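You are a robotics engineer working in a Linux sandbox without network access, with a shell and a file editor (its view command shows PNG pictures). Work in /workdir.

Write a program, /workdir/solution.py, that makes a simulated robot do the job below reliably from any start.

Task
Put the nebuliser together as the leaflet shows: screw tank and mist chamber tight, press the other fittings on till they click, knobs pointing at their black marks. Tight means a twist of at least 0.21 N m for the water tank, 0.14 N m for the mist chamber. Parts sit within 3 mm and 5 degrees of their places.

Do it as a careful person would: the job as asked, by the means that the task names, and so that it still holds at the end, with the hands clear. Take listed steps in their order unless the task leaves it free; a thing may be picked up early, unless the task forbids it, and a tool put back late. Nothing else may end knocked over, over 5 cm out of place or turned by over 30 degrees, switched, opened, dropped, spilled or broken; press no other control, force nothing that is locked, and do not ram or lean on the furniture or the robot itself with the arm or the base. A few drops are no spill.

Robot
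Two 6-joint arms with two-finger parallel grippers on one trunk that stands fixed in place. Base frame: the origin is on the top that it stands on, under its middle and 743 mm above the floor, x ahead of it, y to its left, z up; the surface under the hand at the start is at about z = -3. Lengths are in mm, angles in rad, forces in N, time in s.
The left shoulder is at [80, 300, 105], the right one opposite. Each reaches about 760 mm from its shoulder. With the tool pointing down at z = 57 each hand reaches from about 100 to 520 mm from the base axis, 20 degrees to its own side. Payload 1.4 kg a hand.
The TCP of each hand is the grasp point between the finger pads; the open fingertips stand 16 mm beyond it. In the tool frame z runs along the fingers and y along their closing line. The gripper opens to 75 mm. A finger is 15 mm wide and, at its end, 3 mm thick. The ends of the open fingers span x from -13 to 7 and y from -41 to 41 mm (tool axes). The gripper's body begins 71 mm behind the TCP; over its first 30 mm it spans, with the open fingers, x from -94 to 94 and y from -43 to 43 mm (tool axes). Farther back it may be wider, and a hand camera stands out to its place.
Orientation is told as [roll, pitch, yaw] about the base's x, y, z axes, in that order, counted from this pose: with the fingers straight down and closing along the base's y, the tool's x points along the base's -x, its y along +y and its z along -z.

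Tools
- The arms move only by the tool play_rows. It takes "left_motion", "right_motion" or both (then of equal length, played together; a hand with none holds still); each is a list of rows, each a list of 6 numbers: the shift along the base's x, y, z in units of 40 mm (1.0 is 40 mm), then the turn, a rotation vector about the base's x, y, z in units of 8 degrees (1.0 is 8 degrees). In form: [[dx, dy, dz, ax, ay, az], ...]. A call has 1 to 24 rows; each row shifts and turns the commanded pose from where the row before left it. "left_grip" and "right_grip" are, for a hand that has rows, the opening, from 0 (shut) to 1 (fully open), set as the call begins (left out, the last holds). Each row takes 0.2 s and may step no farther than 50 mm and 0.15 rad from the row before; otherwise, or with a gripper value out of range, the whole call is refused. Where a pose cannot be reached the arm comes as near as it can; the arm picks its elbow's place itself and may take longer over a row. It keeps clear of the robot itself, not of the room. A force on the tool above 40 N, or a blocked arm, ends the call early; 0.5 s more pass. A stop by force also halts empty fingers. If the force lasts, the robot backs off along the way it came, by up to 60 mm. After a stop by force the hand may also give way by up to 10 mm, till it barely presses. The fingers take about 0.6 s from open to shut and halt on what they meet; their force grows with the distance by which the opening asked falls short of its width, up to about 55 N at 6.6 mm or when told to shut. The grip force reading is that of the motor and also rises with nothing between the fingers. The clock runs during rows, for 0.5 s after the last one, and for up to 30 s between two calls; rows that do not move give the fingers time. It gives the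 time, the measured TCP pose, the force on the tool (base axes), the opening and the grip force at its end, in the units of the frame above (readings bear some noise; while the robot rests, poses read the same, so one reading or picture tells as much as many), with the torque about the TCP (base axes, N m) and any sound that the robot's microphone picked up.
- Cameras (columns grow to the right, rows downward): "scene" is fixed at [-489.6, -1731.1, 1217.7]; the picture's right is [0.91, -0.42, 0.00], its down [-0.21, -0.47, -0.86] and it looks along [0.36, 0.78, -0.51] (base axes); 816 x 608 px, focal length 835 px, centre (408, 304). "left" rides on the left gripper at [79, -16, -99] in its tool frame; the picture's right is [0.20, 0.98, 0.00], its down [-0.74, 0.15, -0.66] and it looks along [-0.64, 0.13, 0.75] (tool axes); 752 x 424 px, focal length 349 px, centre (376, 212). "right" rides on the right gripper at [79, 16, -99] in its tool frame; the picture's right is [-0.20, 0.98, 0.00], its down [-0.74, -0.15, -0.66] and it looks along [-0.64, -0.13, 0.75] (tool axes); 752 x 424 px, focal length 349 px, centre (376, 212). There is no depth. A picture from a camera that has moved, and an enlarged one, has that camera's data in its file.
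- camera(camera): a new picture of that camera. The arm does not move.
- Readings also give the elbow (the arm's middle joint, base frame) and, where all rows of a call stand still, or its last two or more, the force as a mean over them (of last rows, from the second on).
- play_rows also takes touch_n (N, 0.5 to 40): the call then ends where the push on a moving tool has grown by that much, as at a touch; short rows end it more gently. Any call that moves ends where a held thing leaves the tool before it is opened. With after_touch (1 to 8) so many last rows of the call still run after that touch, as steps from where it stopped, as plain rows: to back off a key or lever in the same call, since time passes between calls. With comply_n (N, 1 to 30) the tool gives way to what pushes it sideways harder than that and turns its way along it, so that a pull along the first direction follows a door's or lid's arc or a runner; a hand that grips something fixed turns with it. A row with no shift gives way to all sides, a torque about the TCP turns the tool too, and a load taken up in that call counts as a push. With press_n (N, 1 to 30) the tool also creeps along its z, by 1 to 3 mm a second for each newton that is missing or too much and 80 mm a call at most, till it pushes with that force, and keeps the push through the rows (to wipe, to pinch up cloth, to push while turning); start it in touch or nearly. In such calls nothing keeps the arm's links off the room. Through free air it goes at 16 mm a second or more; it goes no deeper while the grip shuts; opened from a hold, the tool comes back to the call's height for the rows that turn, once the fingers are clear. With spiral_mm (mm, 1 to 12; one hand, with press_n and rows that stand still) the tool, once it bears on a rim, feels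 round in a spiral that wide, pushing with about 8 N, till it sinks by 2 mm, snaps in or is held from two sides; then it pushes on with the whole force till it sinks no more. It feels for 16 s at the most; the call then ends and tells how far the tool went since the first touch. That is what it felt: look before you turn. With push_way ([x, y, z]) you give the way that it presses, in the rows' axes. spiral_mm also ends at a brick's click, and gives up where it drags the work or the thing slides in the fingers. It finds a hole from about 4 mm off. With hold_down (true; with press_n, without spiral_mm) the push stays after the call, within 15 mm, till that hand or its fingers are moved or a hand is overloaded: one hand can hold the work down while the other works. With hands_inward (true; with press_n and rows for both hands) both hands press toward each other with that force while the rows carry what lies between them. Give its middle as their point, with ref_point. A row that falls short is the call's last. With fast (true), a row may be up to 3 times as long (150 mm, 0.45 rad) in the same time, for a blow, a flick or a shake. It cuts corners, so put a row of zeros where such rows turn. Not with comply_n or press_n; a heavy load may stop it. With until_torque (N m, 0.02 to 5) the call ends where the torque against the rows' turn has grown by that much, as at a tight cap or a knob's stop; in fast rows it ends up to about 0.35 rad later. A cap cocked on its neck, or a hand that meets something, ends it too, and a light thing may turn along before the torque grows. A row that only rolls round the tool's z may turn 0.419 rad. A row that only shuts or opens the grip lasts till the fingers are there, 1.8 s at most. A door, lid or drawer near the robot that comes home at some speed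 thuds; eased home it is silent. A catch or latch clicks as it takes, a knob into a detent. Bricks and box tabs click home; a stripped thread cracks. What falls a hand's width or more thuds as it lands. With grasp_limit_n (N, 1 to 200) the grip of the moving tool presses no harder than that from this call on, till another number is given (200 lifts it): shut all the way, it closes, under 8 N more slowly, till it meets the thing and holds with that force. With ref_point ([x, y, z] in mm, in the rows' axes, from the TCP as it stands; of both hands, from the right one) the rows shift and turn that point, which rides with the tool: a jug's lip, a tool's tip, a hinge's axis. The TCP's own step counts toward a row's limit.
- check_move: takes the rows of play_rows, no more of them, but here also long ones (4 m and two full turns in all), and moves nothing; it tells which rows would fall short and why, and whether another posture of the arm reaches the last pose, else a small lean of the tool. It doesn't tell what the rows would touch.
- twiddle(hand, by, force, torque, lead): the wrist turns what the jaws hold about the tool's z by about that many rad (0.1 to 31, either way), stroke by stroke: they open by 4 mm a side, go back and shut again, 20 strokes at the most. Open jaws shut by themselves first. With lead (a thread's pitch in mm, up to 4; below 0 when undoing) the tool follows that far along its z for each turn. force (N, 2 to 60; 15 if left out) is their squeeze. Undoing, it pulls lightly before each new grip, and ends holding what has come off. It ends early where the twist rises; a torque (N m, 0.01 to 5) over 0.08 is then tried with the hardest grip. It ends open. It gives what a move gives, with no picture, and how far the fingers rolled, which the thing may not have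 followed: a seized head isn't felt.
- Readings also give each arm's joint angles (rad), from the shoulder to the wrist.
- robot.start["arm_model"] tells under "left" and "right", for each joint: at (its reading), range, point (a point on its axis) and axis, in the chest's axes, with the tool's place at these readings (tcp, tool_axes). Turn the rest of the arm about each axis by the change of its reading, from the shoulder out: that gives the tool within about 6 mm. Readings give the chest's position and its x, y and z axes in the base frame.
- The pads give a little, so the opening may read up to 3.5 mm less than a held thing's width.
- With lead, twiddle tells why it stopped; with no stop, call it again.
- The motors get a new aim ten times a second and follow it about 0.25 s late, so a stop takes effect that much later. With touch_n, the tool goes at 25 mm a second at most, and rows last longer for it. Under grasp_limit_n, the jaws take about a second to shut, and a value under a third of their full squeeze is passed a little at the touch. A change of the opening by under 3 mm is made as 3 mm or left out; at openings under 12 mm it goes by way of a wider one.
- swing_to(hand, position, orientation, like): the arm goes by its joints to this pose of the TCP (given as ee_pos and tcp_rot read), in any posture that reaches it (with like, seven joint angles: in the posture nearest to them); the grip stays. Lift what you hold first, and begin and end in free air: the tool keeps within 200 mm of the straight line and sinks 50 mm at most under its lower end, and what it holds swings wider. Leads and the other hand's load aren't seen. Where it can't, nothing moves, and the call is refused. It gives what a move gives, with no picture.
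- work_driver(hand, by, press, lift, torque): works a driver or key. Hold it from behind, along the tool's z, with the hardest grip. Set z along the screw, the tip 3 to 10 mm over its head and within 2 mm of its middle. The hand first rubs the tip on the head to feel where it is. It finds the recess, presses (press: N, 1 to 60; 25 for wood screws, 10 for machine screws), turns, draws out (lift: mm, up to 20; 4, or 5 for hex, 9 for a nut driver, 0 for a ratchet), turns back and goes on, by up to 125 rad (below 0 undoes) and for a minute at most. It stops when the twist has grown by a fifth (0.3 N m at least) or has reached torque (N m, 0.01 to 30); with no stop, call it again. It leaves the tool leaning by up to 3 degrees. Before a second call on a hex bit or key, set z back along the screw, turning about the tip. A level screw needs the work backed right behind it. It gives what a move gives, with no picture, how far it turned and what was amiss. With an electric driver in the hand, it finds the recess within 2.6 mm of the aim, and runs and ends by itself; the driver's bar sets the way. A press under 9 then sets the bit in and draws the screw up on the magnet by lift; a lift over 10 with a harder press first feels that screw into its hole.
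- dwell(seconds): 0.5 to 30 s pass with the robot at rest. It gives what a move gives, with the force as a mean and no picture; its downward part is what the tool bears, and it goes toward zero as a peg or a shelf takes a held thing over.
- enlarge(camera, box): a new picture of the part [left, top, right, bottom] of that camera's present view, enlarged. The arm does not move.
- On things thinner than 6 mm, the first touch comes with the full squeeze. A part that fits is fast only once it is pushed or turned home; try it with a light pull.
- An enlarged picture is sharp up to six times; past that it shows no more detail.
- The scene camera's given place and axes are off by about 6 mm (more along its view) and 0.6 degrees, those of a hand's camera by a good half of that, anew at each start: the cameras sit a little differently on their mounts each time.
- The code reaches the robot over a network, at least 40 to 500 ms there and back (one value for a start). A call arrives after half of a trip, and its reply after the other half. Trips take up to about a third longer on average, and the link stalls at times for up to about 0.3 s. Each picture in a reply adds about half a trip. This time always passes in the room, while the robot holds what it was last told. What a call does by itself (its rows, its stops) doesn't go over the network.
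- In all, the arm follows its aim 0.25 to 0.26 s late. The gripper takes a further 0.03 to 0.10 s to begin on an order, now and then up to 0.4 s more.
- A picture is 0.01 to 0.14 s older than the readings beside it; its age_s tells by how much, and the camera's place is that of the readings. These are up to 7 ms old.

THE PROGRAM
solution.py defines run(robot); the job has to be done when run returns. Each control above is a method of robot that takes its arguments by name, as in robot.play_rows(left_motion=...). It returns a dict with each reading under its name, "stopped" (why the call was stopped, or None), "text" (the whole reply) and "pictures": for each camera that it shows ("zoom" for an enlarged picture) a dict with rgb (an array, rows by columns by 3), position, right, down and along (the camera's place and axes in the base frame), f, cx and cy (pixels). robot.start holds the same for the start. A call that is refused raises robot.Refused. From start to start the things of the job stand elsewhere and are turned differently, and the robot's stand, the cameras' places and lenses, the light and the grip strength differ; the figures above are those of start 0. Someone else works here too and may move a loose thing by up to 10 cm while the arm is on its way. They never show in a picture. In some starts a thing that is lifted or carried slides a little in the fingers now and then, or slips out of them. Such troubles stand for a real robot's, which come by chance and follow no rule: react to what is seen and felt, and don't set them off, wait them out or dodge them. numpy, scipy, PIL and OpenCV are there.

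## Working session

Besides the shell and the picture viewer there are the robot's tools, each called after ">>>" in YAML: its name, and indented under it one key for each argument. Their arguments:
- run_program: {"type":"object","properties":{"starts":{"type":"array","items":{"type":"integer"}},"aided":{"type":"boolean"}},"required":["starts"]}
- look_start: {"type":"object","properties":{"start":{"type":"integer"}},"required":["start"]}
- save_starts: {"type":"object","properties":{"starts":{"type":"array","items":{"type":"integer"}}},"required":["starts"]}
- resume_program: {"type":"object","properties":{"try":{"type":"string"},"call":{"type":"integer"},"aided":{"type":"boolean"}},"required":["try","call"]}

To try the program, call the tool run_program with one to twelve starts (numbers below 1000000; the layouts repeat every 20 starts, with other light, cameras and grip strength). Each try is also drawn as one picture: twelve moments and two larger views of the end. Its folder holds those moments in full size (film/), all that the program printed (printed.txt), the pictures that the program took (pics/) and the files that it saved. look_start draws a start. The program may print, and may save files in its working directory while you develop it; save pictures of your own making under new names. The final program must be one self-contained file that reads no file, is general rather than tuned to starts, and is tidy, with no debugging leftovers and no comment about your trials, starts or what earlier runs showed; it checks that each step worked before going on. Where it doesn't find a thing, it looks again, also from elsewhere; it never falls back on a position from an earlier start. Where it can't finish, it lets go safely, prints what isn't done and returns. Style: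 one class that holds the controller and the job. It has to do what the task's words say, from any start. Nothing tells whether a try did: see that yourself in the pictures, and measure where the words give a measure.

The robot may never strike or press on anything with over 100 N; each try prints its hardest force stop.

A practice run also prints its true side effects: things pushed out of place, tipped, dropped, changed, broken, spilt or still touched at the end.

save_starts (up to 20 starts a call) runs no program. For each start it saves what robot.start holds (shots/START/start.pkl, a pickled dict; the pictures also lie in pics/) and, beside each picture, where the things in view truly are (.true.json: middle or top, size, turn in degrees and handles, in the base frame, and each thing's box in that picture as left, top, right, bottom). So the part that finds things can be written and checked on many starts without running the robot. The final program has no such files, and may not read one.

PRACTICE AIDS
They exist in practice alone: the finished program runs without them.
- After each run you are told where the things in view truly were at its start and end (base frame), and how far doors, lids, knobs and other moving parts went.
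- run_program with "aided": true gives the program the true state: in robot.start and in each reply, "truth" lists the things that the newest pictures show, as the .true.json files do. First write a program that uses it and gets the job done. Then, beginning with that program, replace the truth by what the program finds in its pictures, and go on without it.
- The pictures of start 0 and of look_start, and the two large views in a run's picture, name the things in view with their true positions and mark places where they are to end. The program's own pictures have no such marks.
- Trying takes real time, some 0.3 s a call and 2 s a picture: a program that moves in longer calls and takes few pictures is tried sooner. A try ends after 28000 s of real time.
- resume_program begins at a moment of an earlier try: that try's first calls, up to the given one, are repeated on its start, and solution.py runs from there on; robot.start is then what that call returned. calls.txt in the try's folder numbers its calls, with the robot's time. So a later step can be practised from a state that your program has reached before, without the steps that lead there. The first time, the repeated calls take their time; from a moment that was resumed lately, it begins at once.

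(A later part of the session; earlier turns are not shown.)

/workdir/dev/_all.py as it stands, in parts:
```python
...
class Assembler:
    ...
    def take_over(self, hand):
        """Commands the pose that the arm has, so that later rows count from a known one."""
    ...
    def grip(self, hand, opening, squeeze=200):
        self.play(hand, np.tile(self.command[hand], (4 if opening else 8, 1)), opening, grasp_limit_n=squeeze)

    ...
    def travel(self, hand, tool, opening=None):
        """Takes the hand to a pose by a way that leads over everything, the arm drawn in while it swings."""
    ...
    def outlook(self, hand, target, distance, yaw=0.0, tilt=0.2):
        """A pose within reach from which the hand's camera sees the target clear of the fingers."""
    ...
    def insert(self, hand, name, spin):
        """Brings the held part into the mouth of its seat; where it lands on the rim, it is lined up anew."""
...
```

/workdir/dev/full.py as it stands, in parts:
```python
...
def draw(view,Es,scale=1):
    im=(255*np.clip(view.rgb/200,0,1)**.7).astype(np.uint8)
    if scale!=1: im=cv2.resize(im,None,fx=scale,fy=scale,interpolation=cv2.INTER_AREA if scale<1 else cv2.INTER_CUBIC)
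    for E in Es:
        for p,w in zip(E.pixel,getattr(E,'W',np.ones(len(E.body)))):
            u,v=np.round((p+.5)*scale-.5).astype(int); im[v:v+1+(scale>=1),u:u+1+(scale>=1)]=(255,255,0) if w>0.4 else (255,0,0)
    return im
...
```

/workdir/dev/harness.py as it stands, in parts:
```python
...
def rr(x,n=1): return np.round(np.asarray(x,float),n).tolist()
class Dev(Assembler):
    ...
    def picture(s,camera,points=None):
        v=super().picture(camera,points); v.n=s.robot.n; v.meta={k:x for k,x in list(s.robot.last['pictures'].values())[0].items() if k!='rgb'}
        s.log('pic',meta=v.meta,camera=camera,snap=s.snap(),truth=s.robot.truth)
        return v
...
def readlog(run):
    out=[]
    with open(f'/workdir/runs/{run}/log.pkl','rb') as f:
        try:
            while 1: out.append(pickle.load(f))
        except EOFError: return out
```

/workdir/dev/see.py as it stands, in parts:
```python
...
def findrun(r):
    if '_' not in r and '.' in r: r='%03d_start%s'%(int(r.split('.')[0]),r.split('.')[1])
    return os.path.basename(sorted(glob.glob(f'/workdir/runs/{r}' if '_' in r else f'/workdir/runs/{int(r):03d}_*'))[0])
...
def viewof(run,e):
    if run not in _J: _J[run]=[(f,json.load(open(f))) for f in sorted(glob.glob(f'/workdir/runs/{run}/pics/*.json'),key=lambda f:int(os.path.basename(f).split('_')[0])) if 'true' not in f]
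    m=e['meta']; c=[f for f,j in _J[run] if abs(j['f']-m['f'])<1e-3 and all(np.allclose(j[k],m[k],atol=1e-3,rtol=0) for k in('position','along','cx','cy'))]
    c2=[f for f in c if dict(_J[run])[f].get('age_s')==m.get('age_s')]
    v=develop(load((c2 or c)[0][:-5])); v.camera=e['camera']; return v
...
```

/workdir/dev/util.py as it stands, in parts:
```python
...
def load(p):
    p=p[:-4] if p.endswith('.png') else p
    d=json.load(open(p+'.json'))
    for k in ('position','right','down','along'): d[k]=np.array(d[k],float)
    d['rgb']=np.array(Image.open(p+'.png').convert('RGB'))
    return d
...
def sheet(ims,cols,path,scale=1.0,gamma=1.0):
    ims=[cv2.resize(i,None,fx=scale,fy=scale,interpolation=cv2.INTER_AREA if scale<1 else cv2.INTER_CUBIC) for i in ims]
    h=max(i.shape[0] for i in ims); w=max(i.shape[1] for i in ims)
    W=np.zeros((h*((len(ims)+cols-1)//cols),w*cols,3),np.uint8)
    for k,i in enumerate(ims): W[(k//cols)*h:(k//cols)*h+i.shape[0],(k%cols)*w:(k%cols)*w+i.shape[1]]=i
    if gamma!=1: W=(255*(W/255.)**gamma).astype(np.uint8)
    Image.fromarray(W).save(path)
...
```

```bash
cd /workdir && cat dev/harness.py dev/whole.py dev/util.py dev/resume.sh dev/rep.py; cat solution.py; ls runs/031_start6
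```

```text
import sys,os,copy,traceback
from full import *
class Spy:
    def __init__(s,robot): s.r=robot; s.start=robot.start; s.Refused=robot.Refused; s.n=0; s.truth={}; s.fresh=[]; s.upd(robot.start); s.said=set(); s.last=None
    def upd(s,o):
        if o.get('truth'): s.fresh=[t['name'] for t in o['truth']]
        for t in o.get('truth') or []: s.truth[t['name'].replace('nebuliser unit','unit')]=t
    def __getattr__(s,k):
        f=getattr(s.r,k)
        def g(**kw):
            s.n+=1; o=f(**kw); s.upd(o); s.last=o
            if k not in('camera','enlarge'):
                ex=[l for l in o['text'].split('\n') if l.strip() and not l.startswith(('left_','right_','chest','time_s')) and 'allow a turn' not in l]
                if ex or o['stopped']: print(f'   #{s.n}',o['stopped'],ex)
            return o
        return g
def truepose(t,s=1):
    R=rot_z(np.radians(t['yaw'])); c=np.array([*t['centre'][:2],t['centre'][2]-t['size'][2]/2])
    if t['name']=='mouthpiece': c=c+R@[0,10.6*t['size'][1]/50.6,0]
    return pose(c,R)
def rr(x,n=1): return np.round(np.asarray(x,float),n).tolist()
class Dev(Assembler):
    verbose=True
    def __init__(s,robot,resume=None):
        spy=Spy(robot); s.logf=open('log.pkl','wb')
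        if resume:
            d=pickle.load(open(resume,'rb')); spy.start=d.pop('_start'); spy.n=d.pop('_n'); spy.truth={**d.pop('_truth'),**spy.truth}
            super().__init__(spy); s.__dict__.update(d)
        else: super().__init__(spy)
    def snap(s): return {k:v for k,v in s.__dict__.items() if k not in('robot','logf')}|{'reading':{k:v for k,v in s.reading.items() if k!='pictures'}}
    def log(s,kind,**kw): pickle.dump(dict(kind=kind,n=s.robot.n,**kw),s.logf); s.logf.flush()
    def mark(s,tag):
        pickle.dump(s.snap()|dict(_start=s.robot.start,_n=s.robot.n,_truth=s.robot.truth),open(f'mark_{s.robot.n}.pkl','wb')); print(f'== {tag} @{s.robot.n} t={s.reading["time_s"]}')
    def picture(s,camera,points=None):
        v=super().picture(camera,points); v.n=s.robot.n; v.meta={k:x for k,x in list(s.robot.last['pictures'].values())[0].items() if k!='rgb'}
        s.log('pic',meta=v.meta,camera=camera,snap=s.snap(),truth=s.robot.truth)
        return v
    def match(s,view,names):
        m=super().match(view,names)
        s.log('match',pic=getattr(view,'n',0),meta=getattr(view,'meta',None),camera=view.camera,names=names,snap=s.snap(),q=m.quality,sur=m.surprise,truth=s.robot.truth)
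        if s.verbose: print(f'   fit #{getattr(view,"n",0)}',view.camera,[n if isinstance(n,str) else 'f' for n in names][:3],'q %.2f s %.1f'%(m.quality,m.surprise))
        return m
    def play(s,hand,commands,*a,**k):
        c0=s.command[hand]; m0=s.motors[hand]; r=super().play(hand,commands,*a,**k)
        s.log('play',hand=hand,c0=c0,m0=m0,commands=commands,m1=s.motors[hand],reading={k:v for k,v in s.reading.items() if k.startswith((hand,'time','stopped'))})
        return r
    def seed(s,noise=1.0):
        rng=np.random.default_rng(0)
        for name,t in s.robot.truth.items():
            if name in s.anchors or (name!='unit' and name not in PARTS): continue
            T=truepose(t)@pose([*rng.normal(size=2)*4*noise,0],rot_z(rng.normal()*0.04*noise)); T[2,3]=s.table+(name!='unit')*TRAY_FLOOR
            s.believe(name,'table',T,[6,6,.06] if name=='unit' else [6,6,.7,.004,.004,.1 if PARTS[name].keyed else 1e-3])
    def detect(s,view,name):
        t=s.robot.truth.get(name)
        if name not in [f.replace('nebuliser ','') for f in s.robot.fresh]: return False
        p=apply(inverse(s.viewpoint(view.camera)),t['centre'])
        if not inside(view,project(view,p),25) or p[2]>480: return False
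        if t['tilt']>10: raise RuntimeError('lying '+name)
        rng=np.random.default_rng(s.robot.n)
        T=truepose(t)@pose([*rng.normal(size=2)*2,0],rot_z(rng.normal()*0.04)); T[2,3]=s.table+(name!='unit')*TRAY_FLOOR
        s.believe(name,'table',T,[20,20,.08] if name=='unit' else STANDING)
        if not s.fit(view,[name]): del s.anchors[name]; return False
        if name not in('unit','pleated tube') and len(s.spots)<10: s.spots.append(s.frame(name)[:3,3])
        return True
    def note(s,tag,h,name,x):
        o=s.reading; print('    ',tag,rr(x,0),rr(s.off_seat(name)[:3,3]),'F',o[h+'_force'],'Tz',o[h+'_torque'][2],'w',o[h+'_gripper_width'])
    def plan(s,name):
        t=time.time(); l=super().plan(name); print('  plan',name,l.hand,'cost',rr(l.cost,2),'tilt',rr(np.degrees(np.arccos(-l.grasp[2,2]))),'w',rr(l.width),'relay' if l.goal is not None else '',rr(time.time()-t),'s'); return l
    def line_up(s,h,name,spin):
        super().line_up(h,name,spin); print('  ALIGN',name,'err',s.err(name),*s.where(name)[:6]); s.log('align',name=name,err=s.err(name),where=s.where(name))
    def attempt(s,name):
        s.mark('attempt '+name); r=super().attempt(name); o=s.off_seat(name)
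        print('  END',name,r,*s.where(name),'| seen',rr(o[:3,3]),rr(np.degrees(turn_of(o[:3,:3])))); s.log('end',name=name,ok=r,where=s.where(name),seen=o); return r
    def err(s,name,to='unit'):
        t=s.robot.truth
        if name not in t or to not in t: return None
        a=inverse(s.frame(to))@s.frame(name); b=inverse(truepose(t[to]))@truepose(t[name]); h=[0,0,t[name]['size'][2]/2]
        return rr(s.frame(to)[:3,:3]@(apply(a,h)-apply(b,h)))+[rr(np.degrees(np.arccos(min(1,a[2,2])))),t[name].get('tilt')]+([rr(np.degrees(turn_of(a[:3,:3]@b[:3,:3].T)[2]))] if PARTS[name].keyed else [])
    def where(s,name):
        t=s.robot.truth; k=t['unit']['size'][0]/230; b=inverse(truepose(t['unit']))@truepose(t[name])
        return 'off seat',rr(b[:3,3]/k-PARTS[name].seat),'yaw',rr(np.degrees(turn_of(b[:3,:3])[2])),'tilt',t[name].get('tilt'),'unit',t['unit']['centre'][:2],t['unit']['yaw']
def readlog(run):
    out=[]
    with open(f'/workdir/runs/{run}/log.pkl','rb') as f:
        try:
            while 1: out.append(pickle.load(f))
        except EOFError: return out
import sys; sys.path.insert(0,'/workdir/dev')
from harness import *
def run(robot):
    A=Dev(robot); t=time.time()
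    try: A.assemble()
    except Exception: traceback.print_exc(file=sys.stdout)
    print('real',time.time()-t,'cpu',time.process_time(),' '*2500)
import json, glob, numpy as np, cv2
from PIL import Image
def load(p):
    p=p[:-4] if p.endswith('.png') else p
    d=json.load(open(p+'.json'))
    for k in ('position','right','down','along'): d[k]=np.array(d[k],float)
    d['rgb']=np.array(Image.open(p+'.png').convert('RGB'))
    return d
def proj(P,X):
    d=np.asarray(X,float)-P['position']; z=d@P['along']
    return np.stack([P['cx']+P['f']*(d@P['right'])/z, P['cy']+P['f']*(d@P['down'])/z],-1)
def ray(P,uv):
    uv=np.asarray(uv,float)
    return P['along']+((uv[...,0]-P['cx'])/P['f'])[...,None]*P['right']+((uv[...,1]-P['cy'])/P['f'])[...,None]*P['down']
def onz(P,uv,z):
    r=ray(P,uv); return P['position']+r*((z-P['position'][2])/r[...,2])[...,None]
def sheet(ims,cols,path,scale=1.0,gamma=1.0):
    ims=[cv2.resize(i,None,fx=scale,fy=scale,interpolation=cv2.INTER_AREA if scale<1 else cv2.INTER_CUBIC) for i in ims]
    h=max(i.shape[0] for i in ims); w=max(i.shape[1] for i in ims)
    W=np.zeros((h*((len(ims)+cols-1)//cols),w*cols,3),np.uint8)
    for k,i in enumerate(ims): W[(k//cols)*h:(k//cols)*h+i.shape[0],(k%cols)*w:(k%cols)*w+i.shape[1]]=i
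    if gamma!=1: W=(255*(W/255.)**gamma).astype(np.uint8)
    Image.fromarray(W).save(path)
import pickle
def runlog(run):
    L=pickle.load(open(f'/workdir/runs/{run}/log.pkl','rb'))
    fs=[f for f in sorted(glob.glob(f'/workdir/runs/{run}/pics/*.png')) if '/000_' not in f]
    assert len(fs)==len(L),(len(fs),len(L))
    for e,f in zip(L,fs): e['file']=f; e['P']['rgb']=np.array(Image.open(f).convert('RGB'))
    return L
#!/bin/bash
# resume.sh RUN CALL firstpart [lastpart]: writes a solution.py that goes on from a mark
cat > /workdir/solution.py <<PY
import sys; sys.path.insert(0,'/workdir/dev')
from harness import *
def run(robot):
    A=Dev(robot,'/workdir/runs/$1/mark_$2.pkl'); t=time.time(); names=list(PARTS)
    a=[i for i,n in enumerate(names) if '$3' in n][0]; b=[i for i,n in enumerate(names) if '${4:-mouth}' in n][0]
    try:
        for n in names[a:b+1]: A.fit_part(n)
    except Exception: traceback.print_exc(file=sys.stdout)
    print('real',time.time()-t,'cpu',time.process_time(),' '*2500)
PY
import re
def rep(p,name,new):
    """replace a top-level def or a method by name"""
    p='/workdir/src/'+p; s=open(p).read()
    m=re.search(r'^( *)def '+name+r'\(',s,re.M); a=m.start(); ind=len(m.group(1))
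    e=re.compile(r'\n+(?= {0,%d}\S)|\n*\Z'%ind).search(s,m.end())
    open(p,'w').write(s[:a]+new.strip('\n')+s[e.start():])
def sub(p,old,new,count=1):
    p='/workdir/src/'+p; s=open(p).read(); assert s.count(old)==count,(old,s.count(old)); open(p,'w').write(s.replace(old,new))
import sys; sys.path.insert(0,'/workdir/dev')
from harness import *
def run(robot):
    A=Dev(robot); A.verbose=False; h='left'; out={}
    for k in HANDS: A.take_over(k)
    T=pose([300,120,170],tool_axes(-0.4,0.3)); A.travel(h,T,20); q0=A.posture(h,T); arm=A.arms[h]
    def go(c): A.play(h,np.atleast_2d(c)); return A.motors[h]
    # staircase of all joints, with different step sizes
    for step,n,rows in ((0.002,30,1),(0.006,12,6)):
        c=q0-0.03; go([c,c]); R=[]
        for i in range(n): c1=c+step; R.append((c1,go(np.linspace(c,c1,rows+1)[1:]))); c=c1
        out['stair',step]=R
    rng=np.random.default_rng(0)
    for hold,amp,n in ((1,2.0,23),(2,1.7,23)):
        R=[]
        for i in range(8):
            c=q0+rng.normal(size=6)*0.006
            a=np.repeat(np.linspace(amp,0.6,n)*(-1.)**np.arange(n),hold)
            R.append((c,go(np.vstack([c+a[:,None]*STICKING,c]))))
        out['dither',hold]=R
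    pickle.dump(out,open('out.pkl','wb')); print(' '*2500)
calls.txt
film
film.png
log.pkl
out.pkl
pics
printed.txt
solution.py
```

```bash
cd /workdir && cat dev/see.py dev/sum.py dev/truths.py dev/full.py dev/q.sh; du -sh runs; df -h /workdir | tail -1
```

```text
from harness import *
from util import load
import sys
def findrun(r):
    if '_' not in r and '.' in r: r='%03d_start%s'%(int(r.split('.')[0]),r.split('.')[1])
    return os.path.basename(sorted(glob.glob(f'/workdir/runs/{r}' if '_' in r else f'/workdir/runs/{int(r):03d}_*'))[0])
_J={}
def viewof(run,e):
    if run not in _J: _J[run]=[(f,json.load(open(f))) for f in sorted(glob.glob(f'/workdir/runs/{run}/pics/*.json'),key=lambda f:int(os.path.basename(f).split('_')[0])) if 'true' not in f]
    m=e['meta']; c=[f for f,j in _J[run] if abs(j['f']-m['f'])<1e-3 and all(np.allclose(j[k],m[k],atol=1e-3,rtol=0) for k in('position','along','cx','cy'))]
    c2=[f for f in c if dict(_J[run])[f].get('age_s')==m.get('age_s')]
    v=develop(load((c2 or c)[0][:-5])); v.camera=e['camera']; return v
def restore(e):
    A=Assembler.__new__(Assembler); A.__dict__.update(copy.deepcopy(e['snap'])); return A
if __name__=='__main__':
    ims=[]
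    if sys.argv[2]=='list':
        L=readlog(findrun(sys.argv[1])); lo,hi=(int(a) for a in sys.argv[3:5]) if len(sys.argv)>3 else (0,1e9)
        print('; '.join(f"{e['pic']} {str(e['names'][0])[-7:]}{'+' if len(e['names'])>1 else ''} {e['q']:.2f}/{e['sur']:.1f}" for e in L if e['kind']=='match' and lo<=e['pic']<=hi)); sys.exit()
    for a in sys.argv[1:]:
        if a is sys.argv[1] or '.' in a or '_' in a: run=findrun(a); L=readlog(run); continue
        n=int(a); es=[e for e in L if e['kind']=='match' and e['pic']==n]; Es=[]
        v=viewof(run,[e for e in L if e['kind']=='pic' and e['n']==n][0])
        for e in {str(e['names']):e for e in sorted(es,key=lambda e:e['q'])}.values():
            A=restore(e); m=A.match(v,e['names']); Es.append(m.edges); print(n,e['names'][0],rr([m.quality,m.surprise],2),end='; ')
        ims.append(draw(v,Es,float(os.environ.get('K',0.8))))
    sheet(ims,int(os.environ.get('C',3 if len(ims)>4 else 2)) if len(ims)>1 else 1,'../pics/a.png'); print('drawn')
import sys,glob,re
short=lambda s:{'timer knob':'timer','mist knob':'mistk','battery pack':'batt'}.get(s,s.split()[-1][:6])
for d in sorted(glob.glob(f'/workdir/runs/{int(sys.argv[1]):03d}_*'),key=lambda d:int(d.split('start')[1])):
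    if len(sys.argv)>2 and d.split('start')[1] not in sys.argv[2:]: continue
    out=[]; n=al=0; relay=False
    for l in open(d+'/printed.txt').read().split('\n'):
        if l.startswith('== attempt'): n=re.search(r'@(\d+)',l).group(1); al=0; relay=False
        elif l.startswith('  plan'): relay='relay' in l
        elif l.startswith('  ALIGN'): al+=1
        elif l.startswith('  END'):
            nm,ok,off,yaw,tilt=re.match(r'  END (.*?) (True|False) off seat (\[.*?\]) yaw (\S+) tilt (\S+)',l).groups(); off=eval(off); s=short(nm)
            if relay: s='>'
            elif ok=='False': s+=f'@{n} FAIL{off}'
            else:
                if max(map(abs,off))>1.6 or int(tilt)>2: s+=f'{off}t{tilt}'
                if s[:4] in('time','mist','batt','mout'): s+=f'({float(yaw):.0f})'
            out.append(s+(f'*{al}@{n}' if al>1 else ''))
        elif l.startswith('   #'):
            if 'torque grew' not in l and 'heard: snap' not in l: out.append('{'+re.sub(r"None|\[|\]|'",'',l.strip())[:90]+'}')
        elif l.strip() and not l.startswith(' '): out.append(f'\n    <@{n} '+l.replace('; trying again','').split('. Not fitted')[0].strip()[:100]+'>' if not l.startswith('real') else 'R%d C%d'%tuple(float(x) for x in l.split()[1:4:2]))
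    print(d.split('/')[-1],' '.join(out).replace(', ',' '))
from harness import *
def truth(n):
    T={}
    for c in ('scene','left','right'):
        for t in json.load(open(f'/workdir/shots/{n}/pics/000_{c}.true.json'))['things']: T[t['name'].replace('nebuliser unit','unit')]=t
    return T
if __name__=='__main__':
  for n in range(20):
    T=truth(n); L=T.get('nebuliser leaflet'); U=T.get('unit')
    miss=[p for p in ['unit',*PARTS] if p not in T]
    if not L or not U: print(n,'no',bool(L),miss); continue
    F=inverse(truepose(L)); box=[(0,0,L['size'][0]/2,L['size'][1]/2,0,-100,500)]
    s=U['size'][0]/230
    ds=min(bulk_distance(apply(F@truepose(U),s*p.seat),box) for p in PARTS.values())
    dp=min(bulk_distance(apply(F,T[p]['centre']),box) for p in PARTS if p in T)
    rad=[int(np.hypot(T[p]['centre'][0]-60,abs(T[p]['centre'][1])-300)) for p in PARTS if p in T]
    print(n,L['centre'],L['size'],L['yaw'],L['tilt'],'seat',int(ds),'part',int(dp),'U',U['centre'][:2],U['yaw'],'r',min(rad),max(rad),'yaws',[T[p]['yaw'] for p in PARTS if p in T and PARTS[p].keyed],len(miss),[k for k in T if k not in PARTS and k not in('unit','nebuliser leaflet','chamber tray','controls tray')])
import glob,pickle,json,time
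for _f in sorted(glob.glob('/workdir/src/*.py')): _s=globals().get('_s','')+open(_f).read()
open('/workdir/dev/_all.py','w').write(_s)
exec(compile(_s,'/workdir/dev/_all.py','exec'))
from util import sheet,runlog
np.set_printoptions(suppress=True,linewidth=170)
def draw(view,Es,scale=1):
    im=(255*np.clip(view.rgb/200,0,1)**.7).astype(np.uint8)
    if scale!=1: im=cv2.resize(im,None,fx=scale,fy=scale,interpolation=cv2.INTER_AREA if scale<1 else cv2.INTER_CUBIC)
    for E in Es:
        for p,w in zip(E.pixel,getattr(E,'W',np.ones(len(E.body)))):
            u,v=np.round((p+.5)*scale-.5).astype(int); im[v:v+1+(scale>=1),u:u+1+(scale>=1)]=(255,255,0) if w>0.4 else (255,0,0)
    return im
def shot(n): return pickle.load(open(f'/workdir/shots/{n}/start.pkl','rb'))
#!/bin/bash
# q.sh RUN CALL [lines]: the log with fits from an attempt on
sed -n "/^== attempt.*@$2 /,\$p" /workdir/runs/$1/printed.txt | grep -v -e '^     turn' -e 'torque grew' | sed "s/, / /g; s/'water tank' 'dose cup'/+/; s/^ *//" | cut -c1-${W:-130} | head -${3:-30}
2.5G	runs
/dev/vda        252G  3.9G   78G   5% /
```

```bash
cd /workdir/dev && cat > t_tmp.py <<'E'
from harness import *
for s in (6,9):
    o=pickle.load(open(f'../runs/031_start{s}/out.pkl','rb'))
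    for k in [('stair',.002),('stair',.006)]:
        C,M=map(np.array,zip(*o[k])); print(s,k)
        for j in range(6): print('  lag',j,np.round((C-M)[:,j]*1000).astype(int).tolist())
    for k in [('dither',1),('dither',2)]:
        C,M=map(np.array,zip(*o[k])); print(s,k,'mean',rr((M-C).mean(0)*1000),'sd',rr((M-C).std(0)*1000))
E
python t_tmp.py
```

```text
6 ('stair', 0.002)
  lag 0 [-2, 0, 0, 1, 3, 5, 6, 7, 3, 3, 4, 2, 1, 4, 1, 3, 6, 5, 5, 7, 5, 3, 2, 0, 3, 4, 5, 2, 3, 1]
  lag 1 [-6, -4, -2, -1, 2, 3, 6, 7, 8, 9, 12, 13, 13, 14, 10, 12, 12, 8, 10, 12, 10, 12, 14, 9, 11, 6, 8, 10, 12, 10]
  lag 2 [-5, -3, -1, -1, 1, 3, 2, 4, 5, 3, -1, 1, 3, -1, 0, 0, 1, 2, 4, 3, 3, 2, 3, 4, 6, 6, 8, 7, 9, 8]
  lag 3 [-9, -7, -5, -3, -1, 1, 3, 3, 5, 5, 7, 10, 9, 11, 12, 14, 15, 13, 12, 14, 12, 13, 12, 10, 12, 6, 8, 10, 12, 9]
  lag 4 [-6, -3, -2, -1, 2, 4, 6, 7, 5, 7, 9, 7, 4, 7, 5, 7, 6, 8, 4, 3, 6, 5, 5, 1, 4, 6, 8, 5, 7, 3]
  lag 5 [-4, -1, 0, 3, 4, 6, 8, 4, 7, 7, 5, 7, 5, 4, 1, 4, 7, 7, 3, 5, 6, 7, 6, 1, 4, 5, 7, 9, 8, 1]
6 ('stair', 0.006)
  lag 0 [0, 4, 2, 2, 1, 4, 5, 6, 3, 0, 5, 4]
  lag 1 [-6, 0, 6, 9, 13, 10, 15, 10, 15, 9, 15, 10]
  lag 2 [-4, 2, 0, 4, 6, 4, -2, 0, 0, 3, 4, 5]
  lag 3 [-7, 0, 2, 8, 8, 9, 13, 11, 15, 5, 9, 8]
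  lag 4 [1, 6, 5, 5, 5, 8, 8, 5, 7, 5, 7, 9]
  lag 5 [1, 7, 3, 4, 3, 4, 7, 7, 8, 5, 7, 4]
6 ('dither', 1) mean [1.4, -0.1, 1.5, 1.9, 1.5, 0.2] sd [2.1, 1.8, 2.1, 1.8, 0.9, 2.1]
6 ('dither', 2) mean [1.6, 2.1, -1.3, 5.2, 1.5, -0.2] sd [1.3, 2.3, 2.1, 0.6, 2.2, 2.9]
9 ('stair', 0.002)
  lag 0 [-2, 1, 1, 1, 2, 1, 3, 3, 3, 0, 1, 0, 2, -3, 1, 1, 2, 4, 5, 3, 3, 2, 4, 5, 5, 2, 5, 6, 2, 4]
  lag 1 [-7, -5, -3, -1, 2, 3, 5, 7, 8, 5, 7, 5, 8, 9, 10, 11, 8, 10, 10, 12, 14, 11, 12, 12, 8, 9, 10, 8, 10, 10]
  lag 2 [-8, -6, -4, -3, -1, 1, 1, 3, 4, 3, 3, 5, 4, 6, -3, -1, 0, 3, 2, 4, -2, 0, 2, 4, 6, 2, 1, 4, 5, 6]
  lag 3 [-2, -1, 1, 3, 5, 6, 1, 3, 5, 4, 6, 4, 5, 5, 6, 8, 6, 7, 6, 8, 10, 10, 8, 10, 7, 8, 7, 6, 8, 10]
  lag 4 [-7, -5, -4, -3, 0, 1, 5, 5, 6, 7, 9, 11, 13, 4, 9, 9, 11, 13, 15, 7, 8, 10, 12, 14, 14, 8, 11, 12, 7, 10]
  lag 5 [-3, -2, 0, 2, 4, 5, 7, 2, 4, 4, 4, 4, 4, 0, 2, 3, 2, 4, 6, 2, 3, 5, 2, 4, 6, 1, 4, 6, 7, 4]
9 ('stair', 0.006)
  lag 0 [2, 3, 3, 2, 3, 2, 5, 7, 4, 4, 1, 4]
  lag 1 [-3, 2, 6, 13, 7, 7, 10, 9, 13, 14, 13, 13]
  lag 2 [3, 7, 5, 3, 7, 3, 4, 4, -2, 3, 4, 8]
  lag 3 [-3, 3, 5, 8, 4, 9, 7, 7, 10, 13, 9, 9]
  lag 4 [-2, 4, 9, 10, 12, 7, 10, 14, 12, 9, 8, 12]
  lag 5 [0, 5, 5, 3, 3, 1, 7, 8, 7, 7, 1, 6]
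9 ('dither', 1) mean [0.6, 0.2, 0.5, 0.8, -1.1, 0.8] sd [1.6, 2.6, 2.4, 2.5, 1.2, 1.6]
9 ('dither', 2) mean [2.4, 1.4, 1.1, 1.9, 0.4, 0.8] sd [1.1, 1.9, 2.4, 1.7, 1.3, 1.1]
```

```bash
cd /workdir && cp -r src old/src_ctx5 && cat > solution.py <<'E'
import sys; sys.path.insert(0,'/workdir/dev')
from harness import *
def run(robot):
    A=Dev(robot); A.verbose=False
    for k in HANDS: A.take_over(k)
    for h in HANDS:
        for w in (75,10):
            A.grip(h,w); A.picture(h)
    for x,y,yaw in LOOKOUTS:
        for hand,side in zip(HANDS,(1,-1)):
            try:
                A.travel(hand,A.outlook(hand,np.array([x,side*y,A.table]),330,side*yaw,0),FULL_OPENING); A.picture(hand)
            except Setback as e: print(e)
    print(' '*2500)
E
```

```text
(no output)
```

>>> run_program:
  starts: [40,41,42,43,44,45,46,47,48,49]
  aided: true

```text
start 40: the program ran to its end; ended at 106 s after 51 calls; force stops 0; side effects: none; picture: runs/032_start40/film.png
truly, at the start (base frame, mm): nebuliser unit middle [307.0, -32.0, 28.0], turned 91.0 degrees; dose cup middle [240.0, 210.0, 18.0], turned -82.0 degrees; mist baffle middle [288.0, 272.0, 26.0], turned -82.0 degrees; air filter middle [261.0, -301.0, 14.0], turned -86.0 degrees; water tank middle [336.0, 330.0, 20.0], turned -82.0 degrees; mist chamber middle [225.0, 320.0, 30.0], turned -82.0 degrees; pleated tube middle [350.0, 225.0, 21.0], turned -82.0 degrees; mouthpiece middle [376.0, -228.0, 16.0], turned -86.0 degrees; filter cover middle [266.0, -231.0, 16.0], turned -86.0 degrees; battery pack middle [393.0, -348.0, 24.0], turned -66.0 degrees; timer knob middle [254.0, -372.0, 10.0], turned -61.0 degrees; mist knob middle [324.0, -365.0, 10.0], turned -121.0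 degrees; controls tray middle [321.0, -297.0, 4.0], turned -86.0 degrees; chamber tray middle [288.0, 268.0, 4.0], turned -82.0 degrees; nebuliser leaflet middle [542.0, 16.0, 130.0], turned -87.0 degrees
truly, at the end (base frame, mm): nebuliser unit middle [307.0, -32.0, 28.0], turned 91.0 degrees; dose cup middle [240.0, 210.0, 18.0], turned -82.0 degrees; mist baffle middle [288.0, 272.0, 26.0], turned -82.0 degrees; air filter middle [261.0, -301.0, 14.0], turned -86.0 degrees; water tank middle [336.0, 330.0, 20.0], turned -82.0 degrees; mist chamber middle [225.0, 320.0, 30.0], turned -82.0 degrees; pleated tube middle [350.0, 225.0, 21.0], turned -82.0 degrees; mouthpiece middle [376.0, -228.0, 16.0], turned -86.0 degrees; filter cover middle [266.0, -231.0, 16.0], turned -86.0 degrees; battery pack middle [393.0, -348.0, 24.0], turned -66.0 degrees; timer knob middle [254.0, -372.0, 10.0], turned -61.0 degrees; mist knob middle [324.0, -365.0, 10.0], turned -121.0 degrees; chamber tray middle [288.0, 268.0, 4.0], turned -82.0 degrees; controls tray middle [321.0, -297.0, 4.0], turned -86.0 degrees; nebuliser leaflet middle [542.0, 16.0, 130.0], turned -87.0 degrees

start 41: the program ran to its end; ended at 119 s after 51 calls; force stops 0; side effects: none; picture: runs/032_start41/film.png
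truly, at the start (base frame, mm): nebuliser unit middle [282.0, 45.0, 33.0], turned -2.0 degrees; dose cup middle [266.0, 277.0, 22.0], turned -94.0 degrees; mist baffle middle [332.0, 335.0, 30.0], turned -94.0 degrees; air filter middle [239.0, -215.0, 16.0], turned -94.0 degrees; water tank middle [398.0, 388.0, 24.0], turned -94.0 degrees; mist chamber middle [274.0, 402.0, 35.0], turned -94.0 degrees; pleated tube middle [390.0, 269.0, 25.0], turned -94.0 degrees; mouthpiece middle [358.0, -160.0, 18.0], turned -94.0 degrees; battery pack middle [359.0, -276.0, 28.0], turned -74.0 degrees; timer knob middle [223.0, -282.0, 11.0], turned -69.0 degrees; mist knob middle [291.0, -284.0, 11.0], turned -129.0 degrees; chamber tray middle [332.0, 330.0, 6.0], turned -94.0 degrees; controls tray middle [297.0, -219.0, 4.0], turned -94.0 degrees; nebuliser leaflet middle [552.0, 28.0, 130.0], turned -94.0 degrees
truly, at the end (base frame, mm): nebuliser unit middle [282.0, 45.0, 33.0], turned -2.0 degrees; dose cup middle [266.0, 277.0, 22.0], turned -94.0 degrees; mist baffle middle [332.0, 335.0, 30.0], turned -94.0 degrees; air filter middle [239.0, -215.0, 16.0], turned -94.0 degrees; water tank middle [398.0, 388.0, 24.0], turned -94.0 degrees; mist chamber middle [274.0, 402.0, 35.0], turned -94.0 degrees; pleated tube middle [390.0, 269.0, 25.0], turned -94.0 degrees; filter cover middle [253.0, -148.0, 18.0], turned -94.0 degrees; battery pack middle [359.0, -276.0, 28.0], turned -74.0 degrees; timer knob middle [223.0, -282.0, 11.0], turned -69.0 degrees; mist knob middle [291.0, -284.0, 11.0], turned -129.0 degrees; controls tray middle [297.0, -219.0, 4.0], turned -94.0 degrees; chamber tray middle [332.0, 330.0, 6.0], turned -94.0 degrees; nebuliser leaflet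 middle [552.0, 28.0, 130.0], turned -94.0 degrees

start 42: the program ran to its end; ended at 101 s after 51 calls; force stops 0; side effects: none; picture: runs/032_start42/film.png
truly, at the start (base frame, mm): nebuliser unit middle [258.0, 79.0, 33.0], turned 49.0 degrees; dose cup middle [318.0, 302.0, 21.0], turned -103.0 degrees; mist baffle middle [395.0, 350.0, 29.0], turned -103.0 degrees; air filter middle [216.0, -178.0, 15.0], turned -103.0 degrees; water tank middle [471.0, 394.0, 23.0], turned -103.0 degrees; mist chamber middle [347.0, 427.0, 35.0], turned -103.0 degrees; pleated tube middle [444.0, 273.0, 25.0], turned -103.0 degrees; mouthpiece middle [345.0, -142.0, 18.0], turned -103.0 degrees; filter cover middle [241.0, -113.0, 17.0], turned -103.0 degrees; battery pack middle [327.0, -259.0, 27.0], turned -83.0 degrees; timer knob middle [189.0, -243.0, 10.0], turned -78.0 degrees; mist knob middle [257.0, -256.0, 10.0], turned -138.0 degrees; chamber tray middle [394.0, 345.0, 5.0], turned -103.0 degrees; controls tray middle [274.0, -191.0, 3.0], turned -103.0 degrees; nebuliser leaflet middle [576.0, 44.0, 129.0], turned -102.0 degrees
truly, at the end (base frame, mm): nebuliser unit middle [258.0, 79.0, 33.0], turned 49.0 degrees; dose cup middle [318.0, 302.0, 21.0], turned -103.0 degrees; mist baffle middle [395.0, 350.0, 29.0], turned -103.0 degrees; air filter middle [216.0, -178.0, 15.0], turned -103.0 degrees; water tank middle [471.0, 394.0, 23.0], turned -103.0 degrees; mist chamber middle [347.0, 427.0, 35.0], turned -103.0 degrees; pleated tube middle [444.0, 273.0, 25.0], turned -103.0 degrees; mouthpiece middle [345.0, -142.0, 18.0], turned -103.0 degrees; filter cover middle [241.0, -113.0, 17.0], turned -103.0 degrees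; battery pack middle [327.0, -259.0, 27.0], turned -83.0 degrees; timer knob middle [189.0, -243.0, 10.0], turned -78.0 degrees; mist knob middle [257.0, -256.0, 10.0], turned -138.0 degrees; controls tray middle [274.0, -191.0, 3.0], turned -103.0 degrees; chamber tray middle [394.0, 345.0, 5.0], turned -103.0 degrees; nebuliser leaflet middle [576.0, 44.0, 129.0], turned -102.0 degrees

start 43: the program ran to its end; ended at 102 s after 51 calls; force stops 0; side effects: none; picture: runs/032_start43/film.png
truly, at the start (base frame, mm): nebuliser unit middle [310.0, 60.0, 26.0], turned -161.0 degrees; dose cup middle [340.0, 268.0, 15.0], turned -105.0 degrees; mist baffle middle [413.0, 311.0, 23.0], turned -105.0 degrees; air filter middle [215.0, -211.0, 10.0], turned -105.0 degrees; water tank middle [484.0, 349.0, 17.0], turned -105.0 degrees; mist chamber middle [370.0, 384.0, 28.0], turned -105.0 degrees; pleated tube middle [455.0, 238.0, 19.0], turned -105.0 degrees; mouthpiece middle [345.0, -179.0, 13.0], turned -105.0 degrees; filter cover middle [242.0, -147.0, 12.0], turned -105.0 degrees; battery pack middle [324.0, -295.0, 21.0], turned -85.0 degrees; mist knob middle [254.0, -290.0, 5.0], turned -140.0 degrees; chamber tray middle [411.0, 306.0, 0.0], turned -105.0 degrees; controls tray middle [273.0, -226.0, -1.0], turned -105.0 degrees; nebuliser leaflet middle [581.0, 22.0, 125.0], turned -105.0 degrees
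truly, at the end (base frame, mm): nebuliser unit middle [310.0, 60.0, 26.0], turned -161.0 degrees; dose cup middle [340.0, 268.0, 15.0], turned -105.0 degrees; mist baffle middle [413.0, 311.0, 23.0], turned -105.0 degrees; air filter middle [215.0, -211.0, 10.0], turned -105.0 degrees; water tank middle [484.0, 349.0, 17.0], turned -105.0 degrees; mist chamber middle [370.0, 384.0, 28.0], turned -105.0 degrees; pleated tube middle [455.0, 238.0, 19.0], turned -105.0 degrees; mouthpiece middle [345.0, -179.0, 13.0], turned -105.0 degrees; filter cover middle [242.0, -147.0, 12.0], turned -105.0 degrees; battery pack middle [324.0, -295.0, 21.0], turned -85.0 degrees; timer knob middle [187.0, -275.0, 5.0], turned -80.0 degrees; mist knob middle [254.0, -290.0, 5.0], turned -140.0 degrees; controls tray middle [273.0, -226.0, -1.0], turned -105.0 degrees; chamber tray middle [411.0, 306.0, 0.0], turned -105.0 degrees

start 44: the program ran to its end; ended at 107 s after 51 calls; force stops 0; side effects: none; picture: runs/032_start44/film.png
truly, at the start (base frame, mm): nebuliser unit middle [309.0, 30.0, 30.0], turned -15.0 degrees; dose cup middle [251.0, 252.0, 19.0], turned -87.0 degrees; mist baffle middle [307.0, 314.0, 27.0], turned -87.0 degrees; air filter middle [289.0, -255.0, 14.0], turned -86.0 degrees; water tank middle [364.0, 371.0, 21.0], turned -87.0 degrees; mist chamber middle [245.0, 371.0, 32.0], turned -87.0 degrees; pleated tube middle [370.0, 257.0, 22.0], turned -87.0 degrees; mouthpiece middle [408.0, -178.0, 16.0], turned -86.0 degrees; battery pack middle [426.0, -302.0, 25.0], turned -66.0 degrees; timer knob middle [282.0, -329.0, 9.0], turned -61.0 degrees; mist knob middle [355.0, -321.0, 9.0], turned -121.0 degrees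; controls tray middle [351.0, -251.0, 2.0], turned -86.0 degrees; chamber tray middle [308.0, 309.0, 4.0], turned -87.0 degrees; nebuliser leaflet middle [569.0, 42.0, 129.0], turned -86.0 degrees
truly, at the end (base frame, mm): nebuliser unit middle [309.0, 30.0, 30.0], turned -15.0 degrees; dose cup middle [251.0, 252.0, 19.0], turned -87.0 degrees; mist baffle middle [307.0, 314.0, 27.0], turned -87.0 degrees; air filter middle [289.0, -255.0, 14.0], turned -86.0 degrees; water tank middle [364.0, 371.0, 21.0], turned -87.0 degrees; mist chamber middle [245.0, 371.0, 32.0], turned -87.0 degrees; pleated tube middle [370.0, 257.0, 22.0], turned -87.0 degrees; battery pack middle [426.0, -302.0, 25.0], turned -66.0 degrees; timer knob middle [282.0, -329.0, 9.0], turned -61.0 degrees; mist knob middle [355.0, -321.0, 9.0], turned -121.0 degrees; chamber tray middle [308.0, 309.0, 4.0], turned -87.0 degrees; controls tray middle [351.0, -251.0, 2.0], turned -86.0 degrees; nebuliser leaflet middle [569.0, 42.0, 129.0], turned -86.0 degrees

start 45: the program ran to its end; ended at 110 s after 51 calls; force stops 0; side effects: none; picture: runs/032_start45/film.png
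truly, at the start (base frame, mm): nebuliser unit middle [287.0, 173.0, 27.0], turned 101.0 degrees; dose cup middle [174.0, 358.0, 15.0], turned -76.0 degrees; mist baffle middle [220.0, 436.0, 24.0], turned -76.0 degrees; air filter middle [296.0, -118.0, 9.0], turned -76.0 degrees; water tank middle [267.0, 508.0, 17.0], turned -76.0 degrees; mist chamber middle [143.0, 481.0, 29.0], turned -76.0 degrees; pleated tube middle [297.0, 390.0, 19.0], turned -76.0 degrees; mouthpiece middle [402.0, -19.0, 12.0], turned -76.0 degrees; filter cover middle [288.0, -43.0, 12.0], turned -76.0 degrees; battery pack middle [443.0, -141.0, 21.0], turned -56.0 degrees; timer knob middle [303.0, -194.0, 4.0], turned -51.0 degrees; mist knob middle [374.0, -173.0, 4.0], turned -111.0 degrees; nebuliser leaflet middle [522.0, 224.0, 123.0], turned -76.0 degrees; controls tray middle [358.0, -102.0, -3.0], turned -76.0 degrees; chamber tray middle [221.0, 431.0, -1.0], turned -76.0 degrees
truly, at the end (base frame, mm): nebuliser unit middle [287.0, 173.0, 27.0], turned 101.0 degrees; dose cup middle [174.0, 358.0, 15.0], turned -76.0 degrees; mist baffle middle [220.0, 436.0, 24.0], turned -76.0 degrees; air filter middle [296.0, -118.0, 9.0], turned -76.0 degrees; water tank middle [267.0, 508.0, 17.0], turned -76.0 degrees; mist chamber middle [143.0, 481.0, 29.0], turned -76.0 degrees; pleated tube middle [297.0, 390.0, 19.0], turned -76.0 degrees; mouthpiece middle [402.0, -19.0, 12.0], turned -76.0 degrees; filter cover middle [288.0, -43.0, 12.0], turned -76.0 degrees; battery pack middle [443.0, -141.0, 21.0], turned -56.0 degrees; timer knob middle [303.0, -194.0, 4.0], turned -51.0 degrees; mist knob middle [374.0, -173.0, 4.0], turned -111.0 degrees; chamber tray middle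 [221.0, 431.0, -1.0], turned -76.0 degrees; controls tray middle [358.0, -102.0, -3.0], turned -76.0 degrees; nebuliser leaflet middle [522.0, 224.0, 123.0], turned -76.0 degrees

start 46: the program ran to its end; ended at 102 s after 51 calls; force stops 0; side effects: none; picture: runs/032_start46/film.png
truly, at the start (base frame, mm): nebuliser unit middle [326.0, -35.0, 31.0], turned -180.0 degrees; dose cup middle [243.0, 196.0, 19.0], turned -77.0 degrees; mist baffle middle [291.0, 271.0, 28.0], turned -77.0 degrees; air filter middle [349.0, -285.0, 14.0], turned -77.0 degrees; water tank middle [340.0, 341.0, 21.0], turned -77.0 degrees; mist chamber middle [216.0, 319.0, 33.0], turned -77.0 degrees; pleated tube middle [366.0, 223.0, 23.0], turned -77.0 degrees; mouthpiece middle [459.0, -189.0, 16.0], turned -77.0 degrees; filter cover middle [343.0, -209.0, 16.0], turned -77.0 degrees; battery pack middle [496.0, -313.0, 26.0], turned -57.0 degrees; timer knob middle [353.0, -361.0, 9.0], turned -52.0 degrees; mist knob middle [426.0, -343.0, 9.0], turned -112.0 degrees; controls tray middle [412.0, -271.0, 2.0], turned -77.0 degrees; chamber tray middle [292.0, 266.0, 3.0], turned -77.0 degrees; nebuliser leaflet middle [586.0, 50.0, 128.0], turned -77.0 degrees
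truly, at the end (base frame, mm): nebuliser unit middle [326.0, -35.0, 31.0], turned -180.0 degrees; dose cup middle [243.0, 196.0, 19.0], turned -77.0 degrees; mist baffle middle [291.0, 271.0, 28.0], turned -77.0 degrees; air filter middle [349.0, -285.0, 14.0], turned -77.0 degrees; water tank middle [340.0, 341.0, 21.0], turned -77.0 degrees; mist chamber middle [216.0, 319.0, 33.0], turned -77.0 degrees; pleated tube middle [366.0, 223.0, 23.0], turned -77.0 degrees; mouthpiece middle [459.0, -189.0, 16.0], turned -77.0 degrees; filter cover middle [343.0, -209.0, 16.0], turned -77.0 degrees; battery pack middle [496.0, -313.0, 26.0], turned -57.0 degrees; timer knob middle [353.0, -361.0, 9.0], turned -52.0 degrees; mist knob middle [426.0, -343.0, 9.0], turned -112.0 degrees; chamber tray middle [292.0, 266.0, 3.0], turned -77.0 degrees; controls tray middle [412.0, -271.0, 2.0], turned -77.0 degrees

start 47: the program ran to its end; ended at 104 s after 51 calls; force stops 0; side effects: none; picture: runs/032_start47/film.png
truly, at the start (base frame, mm): nebuliser unit middle [252.0, 5.0, 32.0], turned -39.0 degrees; dose cup middle [280.0, 225.0, 21.0], turned -96.0 degrees; mist baffle middle [347.0, 279.0, 29.0], turned -96.0 degrees; air filter middle [226.0, -266.0, 16.0], turned -96.0 degrees; water tank middle [413.0, 327.0, 23.0], turned -96.0 degrees; mist chamber middle [293.0, 346.0, 34.0], turned -96.0 degrees; pleated tube middle [400.0, 212.0, 25.0], turned -96.0 degrees; mouthpiece middle [352.0, -215.0, 18.0], turned -96.0 degrees; filter cover middle [244.0, -198.0, 18.0], turned -96.0 degrees; battery pack middle [347.0, -335.0, 27.0], turned -76.0 degrees; timer knob middle [206.0, -335.0, 11.0], turned -71.0 degrees; mist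 knob middle [276.0, -340.0, 11.0], turned -131.0 degrees; chamber tray middle [346.0, 274.0, 6.0], turned -96.0 degrees; controls tray middle [286.0, -273.0, 5.0], turned -96.0 degrees; nebuliser leaflet middle [554.0, -26.0, 130.0], turned -96.0 degrees
truly, at the end (base frame, mm): nebuliser unit middle [252.0, 5.0, 32.0], turned -39.0 degrees; dose cup middle [280.0, 225.0, 21.0], turned -96.0 degrees; mist baffle middle [347.0, 279.0, 29.0], turned -96.0 degrees; air filter middle [226.0, -266.0, 16.0], turned -96.0 degrees; water tank middle [413.0, 327.0, 23.0], turned -96.0 degrees; mist chamber middle [293.0, 346.0, 34.0], turned -96.0 degrees; pleated tube middle [400.0, 212.0, 25.0], turned -96.0 degrees; mouthpiece middle [352.0, -215.0, 18.0], turned -96.0 degrees; filter cover middle [244.0, -198.0, 18.0], turned -96.0 degrees; battery pack middle [347.0, -335.0, 27.0], turned -76.0 degrees; timer knob middle [206.0, -335.0, 11.0], turned -71.0 degrees; mist knob middle [276.0, -340.0, 11.0], turned -131.0 degrees; controls tray middle [286.0, -273.0, 5.0], turned -96.0 degrees; chamber tray middle [346.0, 274.0, 6.0], turned -96.0 degrees; nebuliser leaflet middle [554.0, -26.0, 130.0], turned -96.0 degrees

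start 48: the program ran to its end; ended at 110 s after 51 calls; force stops 0; side effects: none; picture: runs/032_start48/film.png
truly, at the start (base frame, mm): nebuliser unit middle [323.0, 77.0, 32.0], turned 72.0 degrees; dose cup middle [267.0, 294.0, 21.0], turned -91.0 degrees; mist baffle middle [328.0, 354.0, 29.0], turned -91.0 degrees; air filter middle [260.0, -200.0, 16.0], turned -91.0 degrees; water tank middle [390.0, 408.0, 23.0], turned -91.0 degrees; mist chamber middle [269.0, 415.0, 34.0], turned -91.0 degrees; pleated tube middle [388.0, 292.0, 24.0], turned -91.0 degrees; mouthpiece middle [382.0, -136.0, 18.0], turned -91.0 degrees; filter cover middle [271.0, -129.0, 18.0], turned -91.0 degrees; battery pack middle [390.0, -258.0, 27.0], turned -71.0 degrees; timer knob middle [247.0, -272.0, 11.0], turned -66.0 degrees; mist knob middle [318.0, -271.0, 11.0], turned -126.0 degrees; chamber tray middle [328.0, 349.0, 6.0], turned -91.0 degrees; controls tray middle [321.0, -201.0, 4.0], turned -91.0 degrees; nebuliser leaflet middle [564.0, 71.0, 130.0], turned -91.0 degrees
truly, at the end (base frame, mm): nebuliser unit middle [323.0, 77.0, 32.0], turned 72.0 degrees; dose cup middle [267.0, 294.0, 21.0], turned -91.0 degrees; mist baffle middle [328.0, 354.0, 29.0], turned -91.0 degrees; air filter middle [260.0, -200.0, 16.0], turned -91.0 degrees; water tank middle [390.0, 408.0, 23.0], turned -91.0 degrees; mist chamber middle [269.0, 415.0, 34.0], turned -91.0 degrees; pleated tube middle [388.0, 292.0, 24.0], turned -91.0 degrees; mouthpiece middle [382.0, -136.0, 18.0], turned -91.0 degrees; filter cover middle [271.0, -129.0, 18.0], turned -91.0 degrees; battery pack middle [390.0, -258.0, 27.0], turned -71.0 degrees;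 timer knob middle [247.0, -272.0, 11.0], turned -66.0 degrees; mist knob middle [318.0, -271.0, 11.0], turned -126.0 degrees; chamber tray middle [328.0, 349.0, 6.0], turned -91.0 degrees; controls tray middle [321.0, -201.0, 4.0], turned -91.0 degrees; nebuliser leaflet middle [564.0, 71.0, 130.0], turned -91.0 degrees

start 49: the program ran to its end; ended at 108 s after 51 calls; force stops 0; side effects: none; picture: runs/032_start49/film.png
truly, at the start (base frame, mm): nebuliser unit middle [323.0, 18.0, 33.0], turned -2.0 degrees; dose cup middle [317.0, 298.0, 22.0], turned -97.0 degrees; mist baffle middle [384.0, 350.0, 30.0], turned -97.0 degrees; air filter middle [237.0, -211.0, 17.0], turned -97.0 degrees; water tank middle [450.0, 396.0, 24.0], turned -97.0 degrees; mist chamber middle [332.0, 416.0, 35.0], turned -97.0 degrees; pleated tube middle [435.0, 283.0, 25.0], turned -97.0 degrees; mouthpiece middle [367.0, -160.0, 19.0], turned -97.0 degrees; filter cover middle [256.0, -141.0, 19.0], turned -97.0 degrees; battery pack middle [361.0, -283.0, 28.0], turned -77.0 degrees; mist knob middle [288.0, -288.0, 12.0], turned -132.0 degrees; chamber tray middle [383.0, 345.0, 7.0], turned -97.0 degrees; controls tray middle [298.0, -219.0, 6.0], turned -97.0 degrees; nebuliser leaflet middle [583.0, 96.0, 132.0], turned -99.0 degrees
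truly, at the end (base frame, mm): nebuliser unit middle [323.0, 18.0, 33.0], turned -2.0 degrees; dose cup middle [317.0, 298.0, 22.0], turned -97.0 degrees; mist baffle middle [384.0, 350.0, 30.0], turned -97.0 degrees; water tank middle [450.0, 396.0, 24.0], turned -97.0 degrees; mist chamber middle [332.0, 416.0, 35.0], turned -97.0 degrees; pleated tube middle [435.0, 283.0, 25.0], turned -97.0 degrees; battery pack middle [361.0, -283.0, 28.0], turned -77.0 degrees; timer knob middle [216.0, -281.0, 12.0], turned -72.0 degrees; mist knob middle [288.0, -288.0, 12.0], turned -132.0 degrees; controls tray middle [298.0, -219.0, 6.0], turned -97.0 degrees; chamber tray middle [383.0, 345.0, 7.0], turned -97.0 degrees; nebuliser leaflet middle [583.0, 96.0, 132.0], turned -99.0 degrees
```

```bash
cd /workdir/dev && cat > t_tmp.py <<'E'
from see import *
ims=[]
for r,ks in (('32.40',(4,6,7)),('32.43',(5,6,7)),('32.46',(4,6,7)),('32.49',(5,6,7))):
    run=findrun(r); L=[e for e in readlog(run) if e['kind']=='pic']
    for k in ks: ims.append(draw(viewof(run,L[k]),[],0.85))
sheet(ims,3,'../pics/a.png')
E
python t_tmp.py
```

```text
(no output)
```

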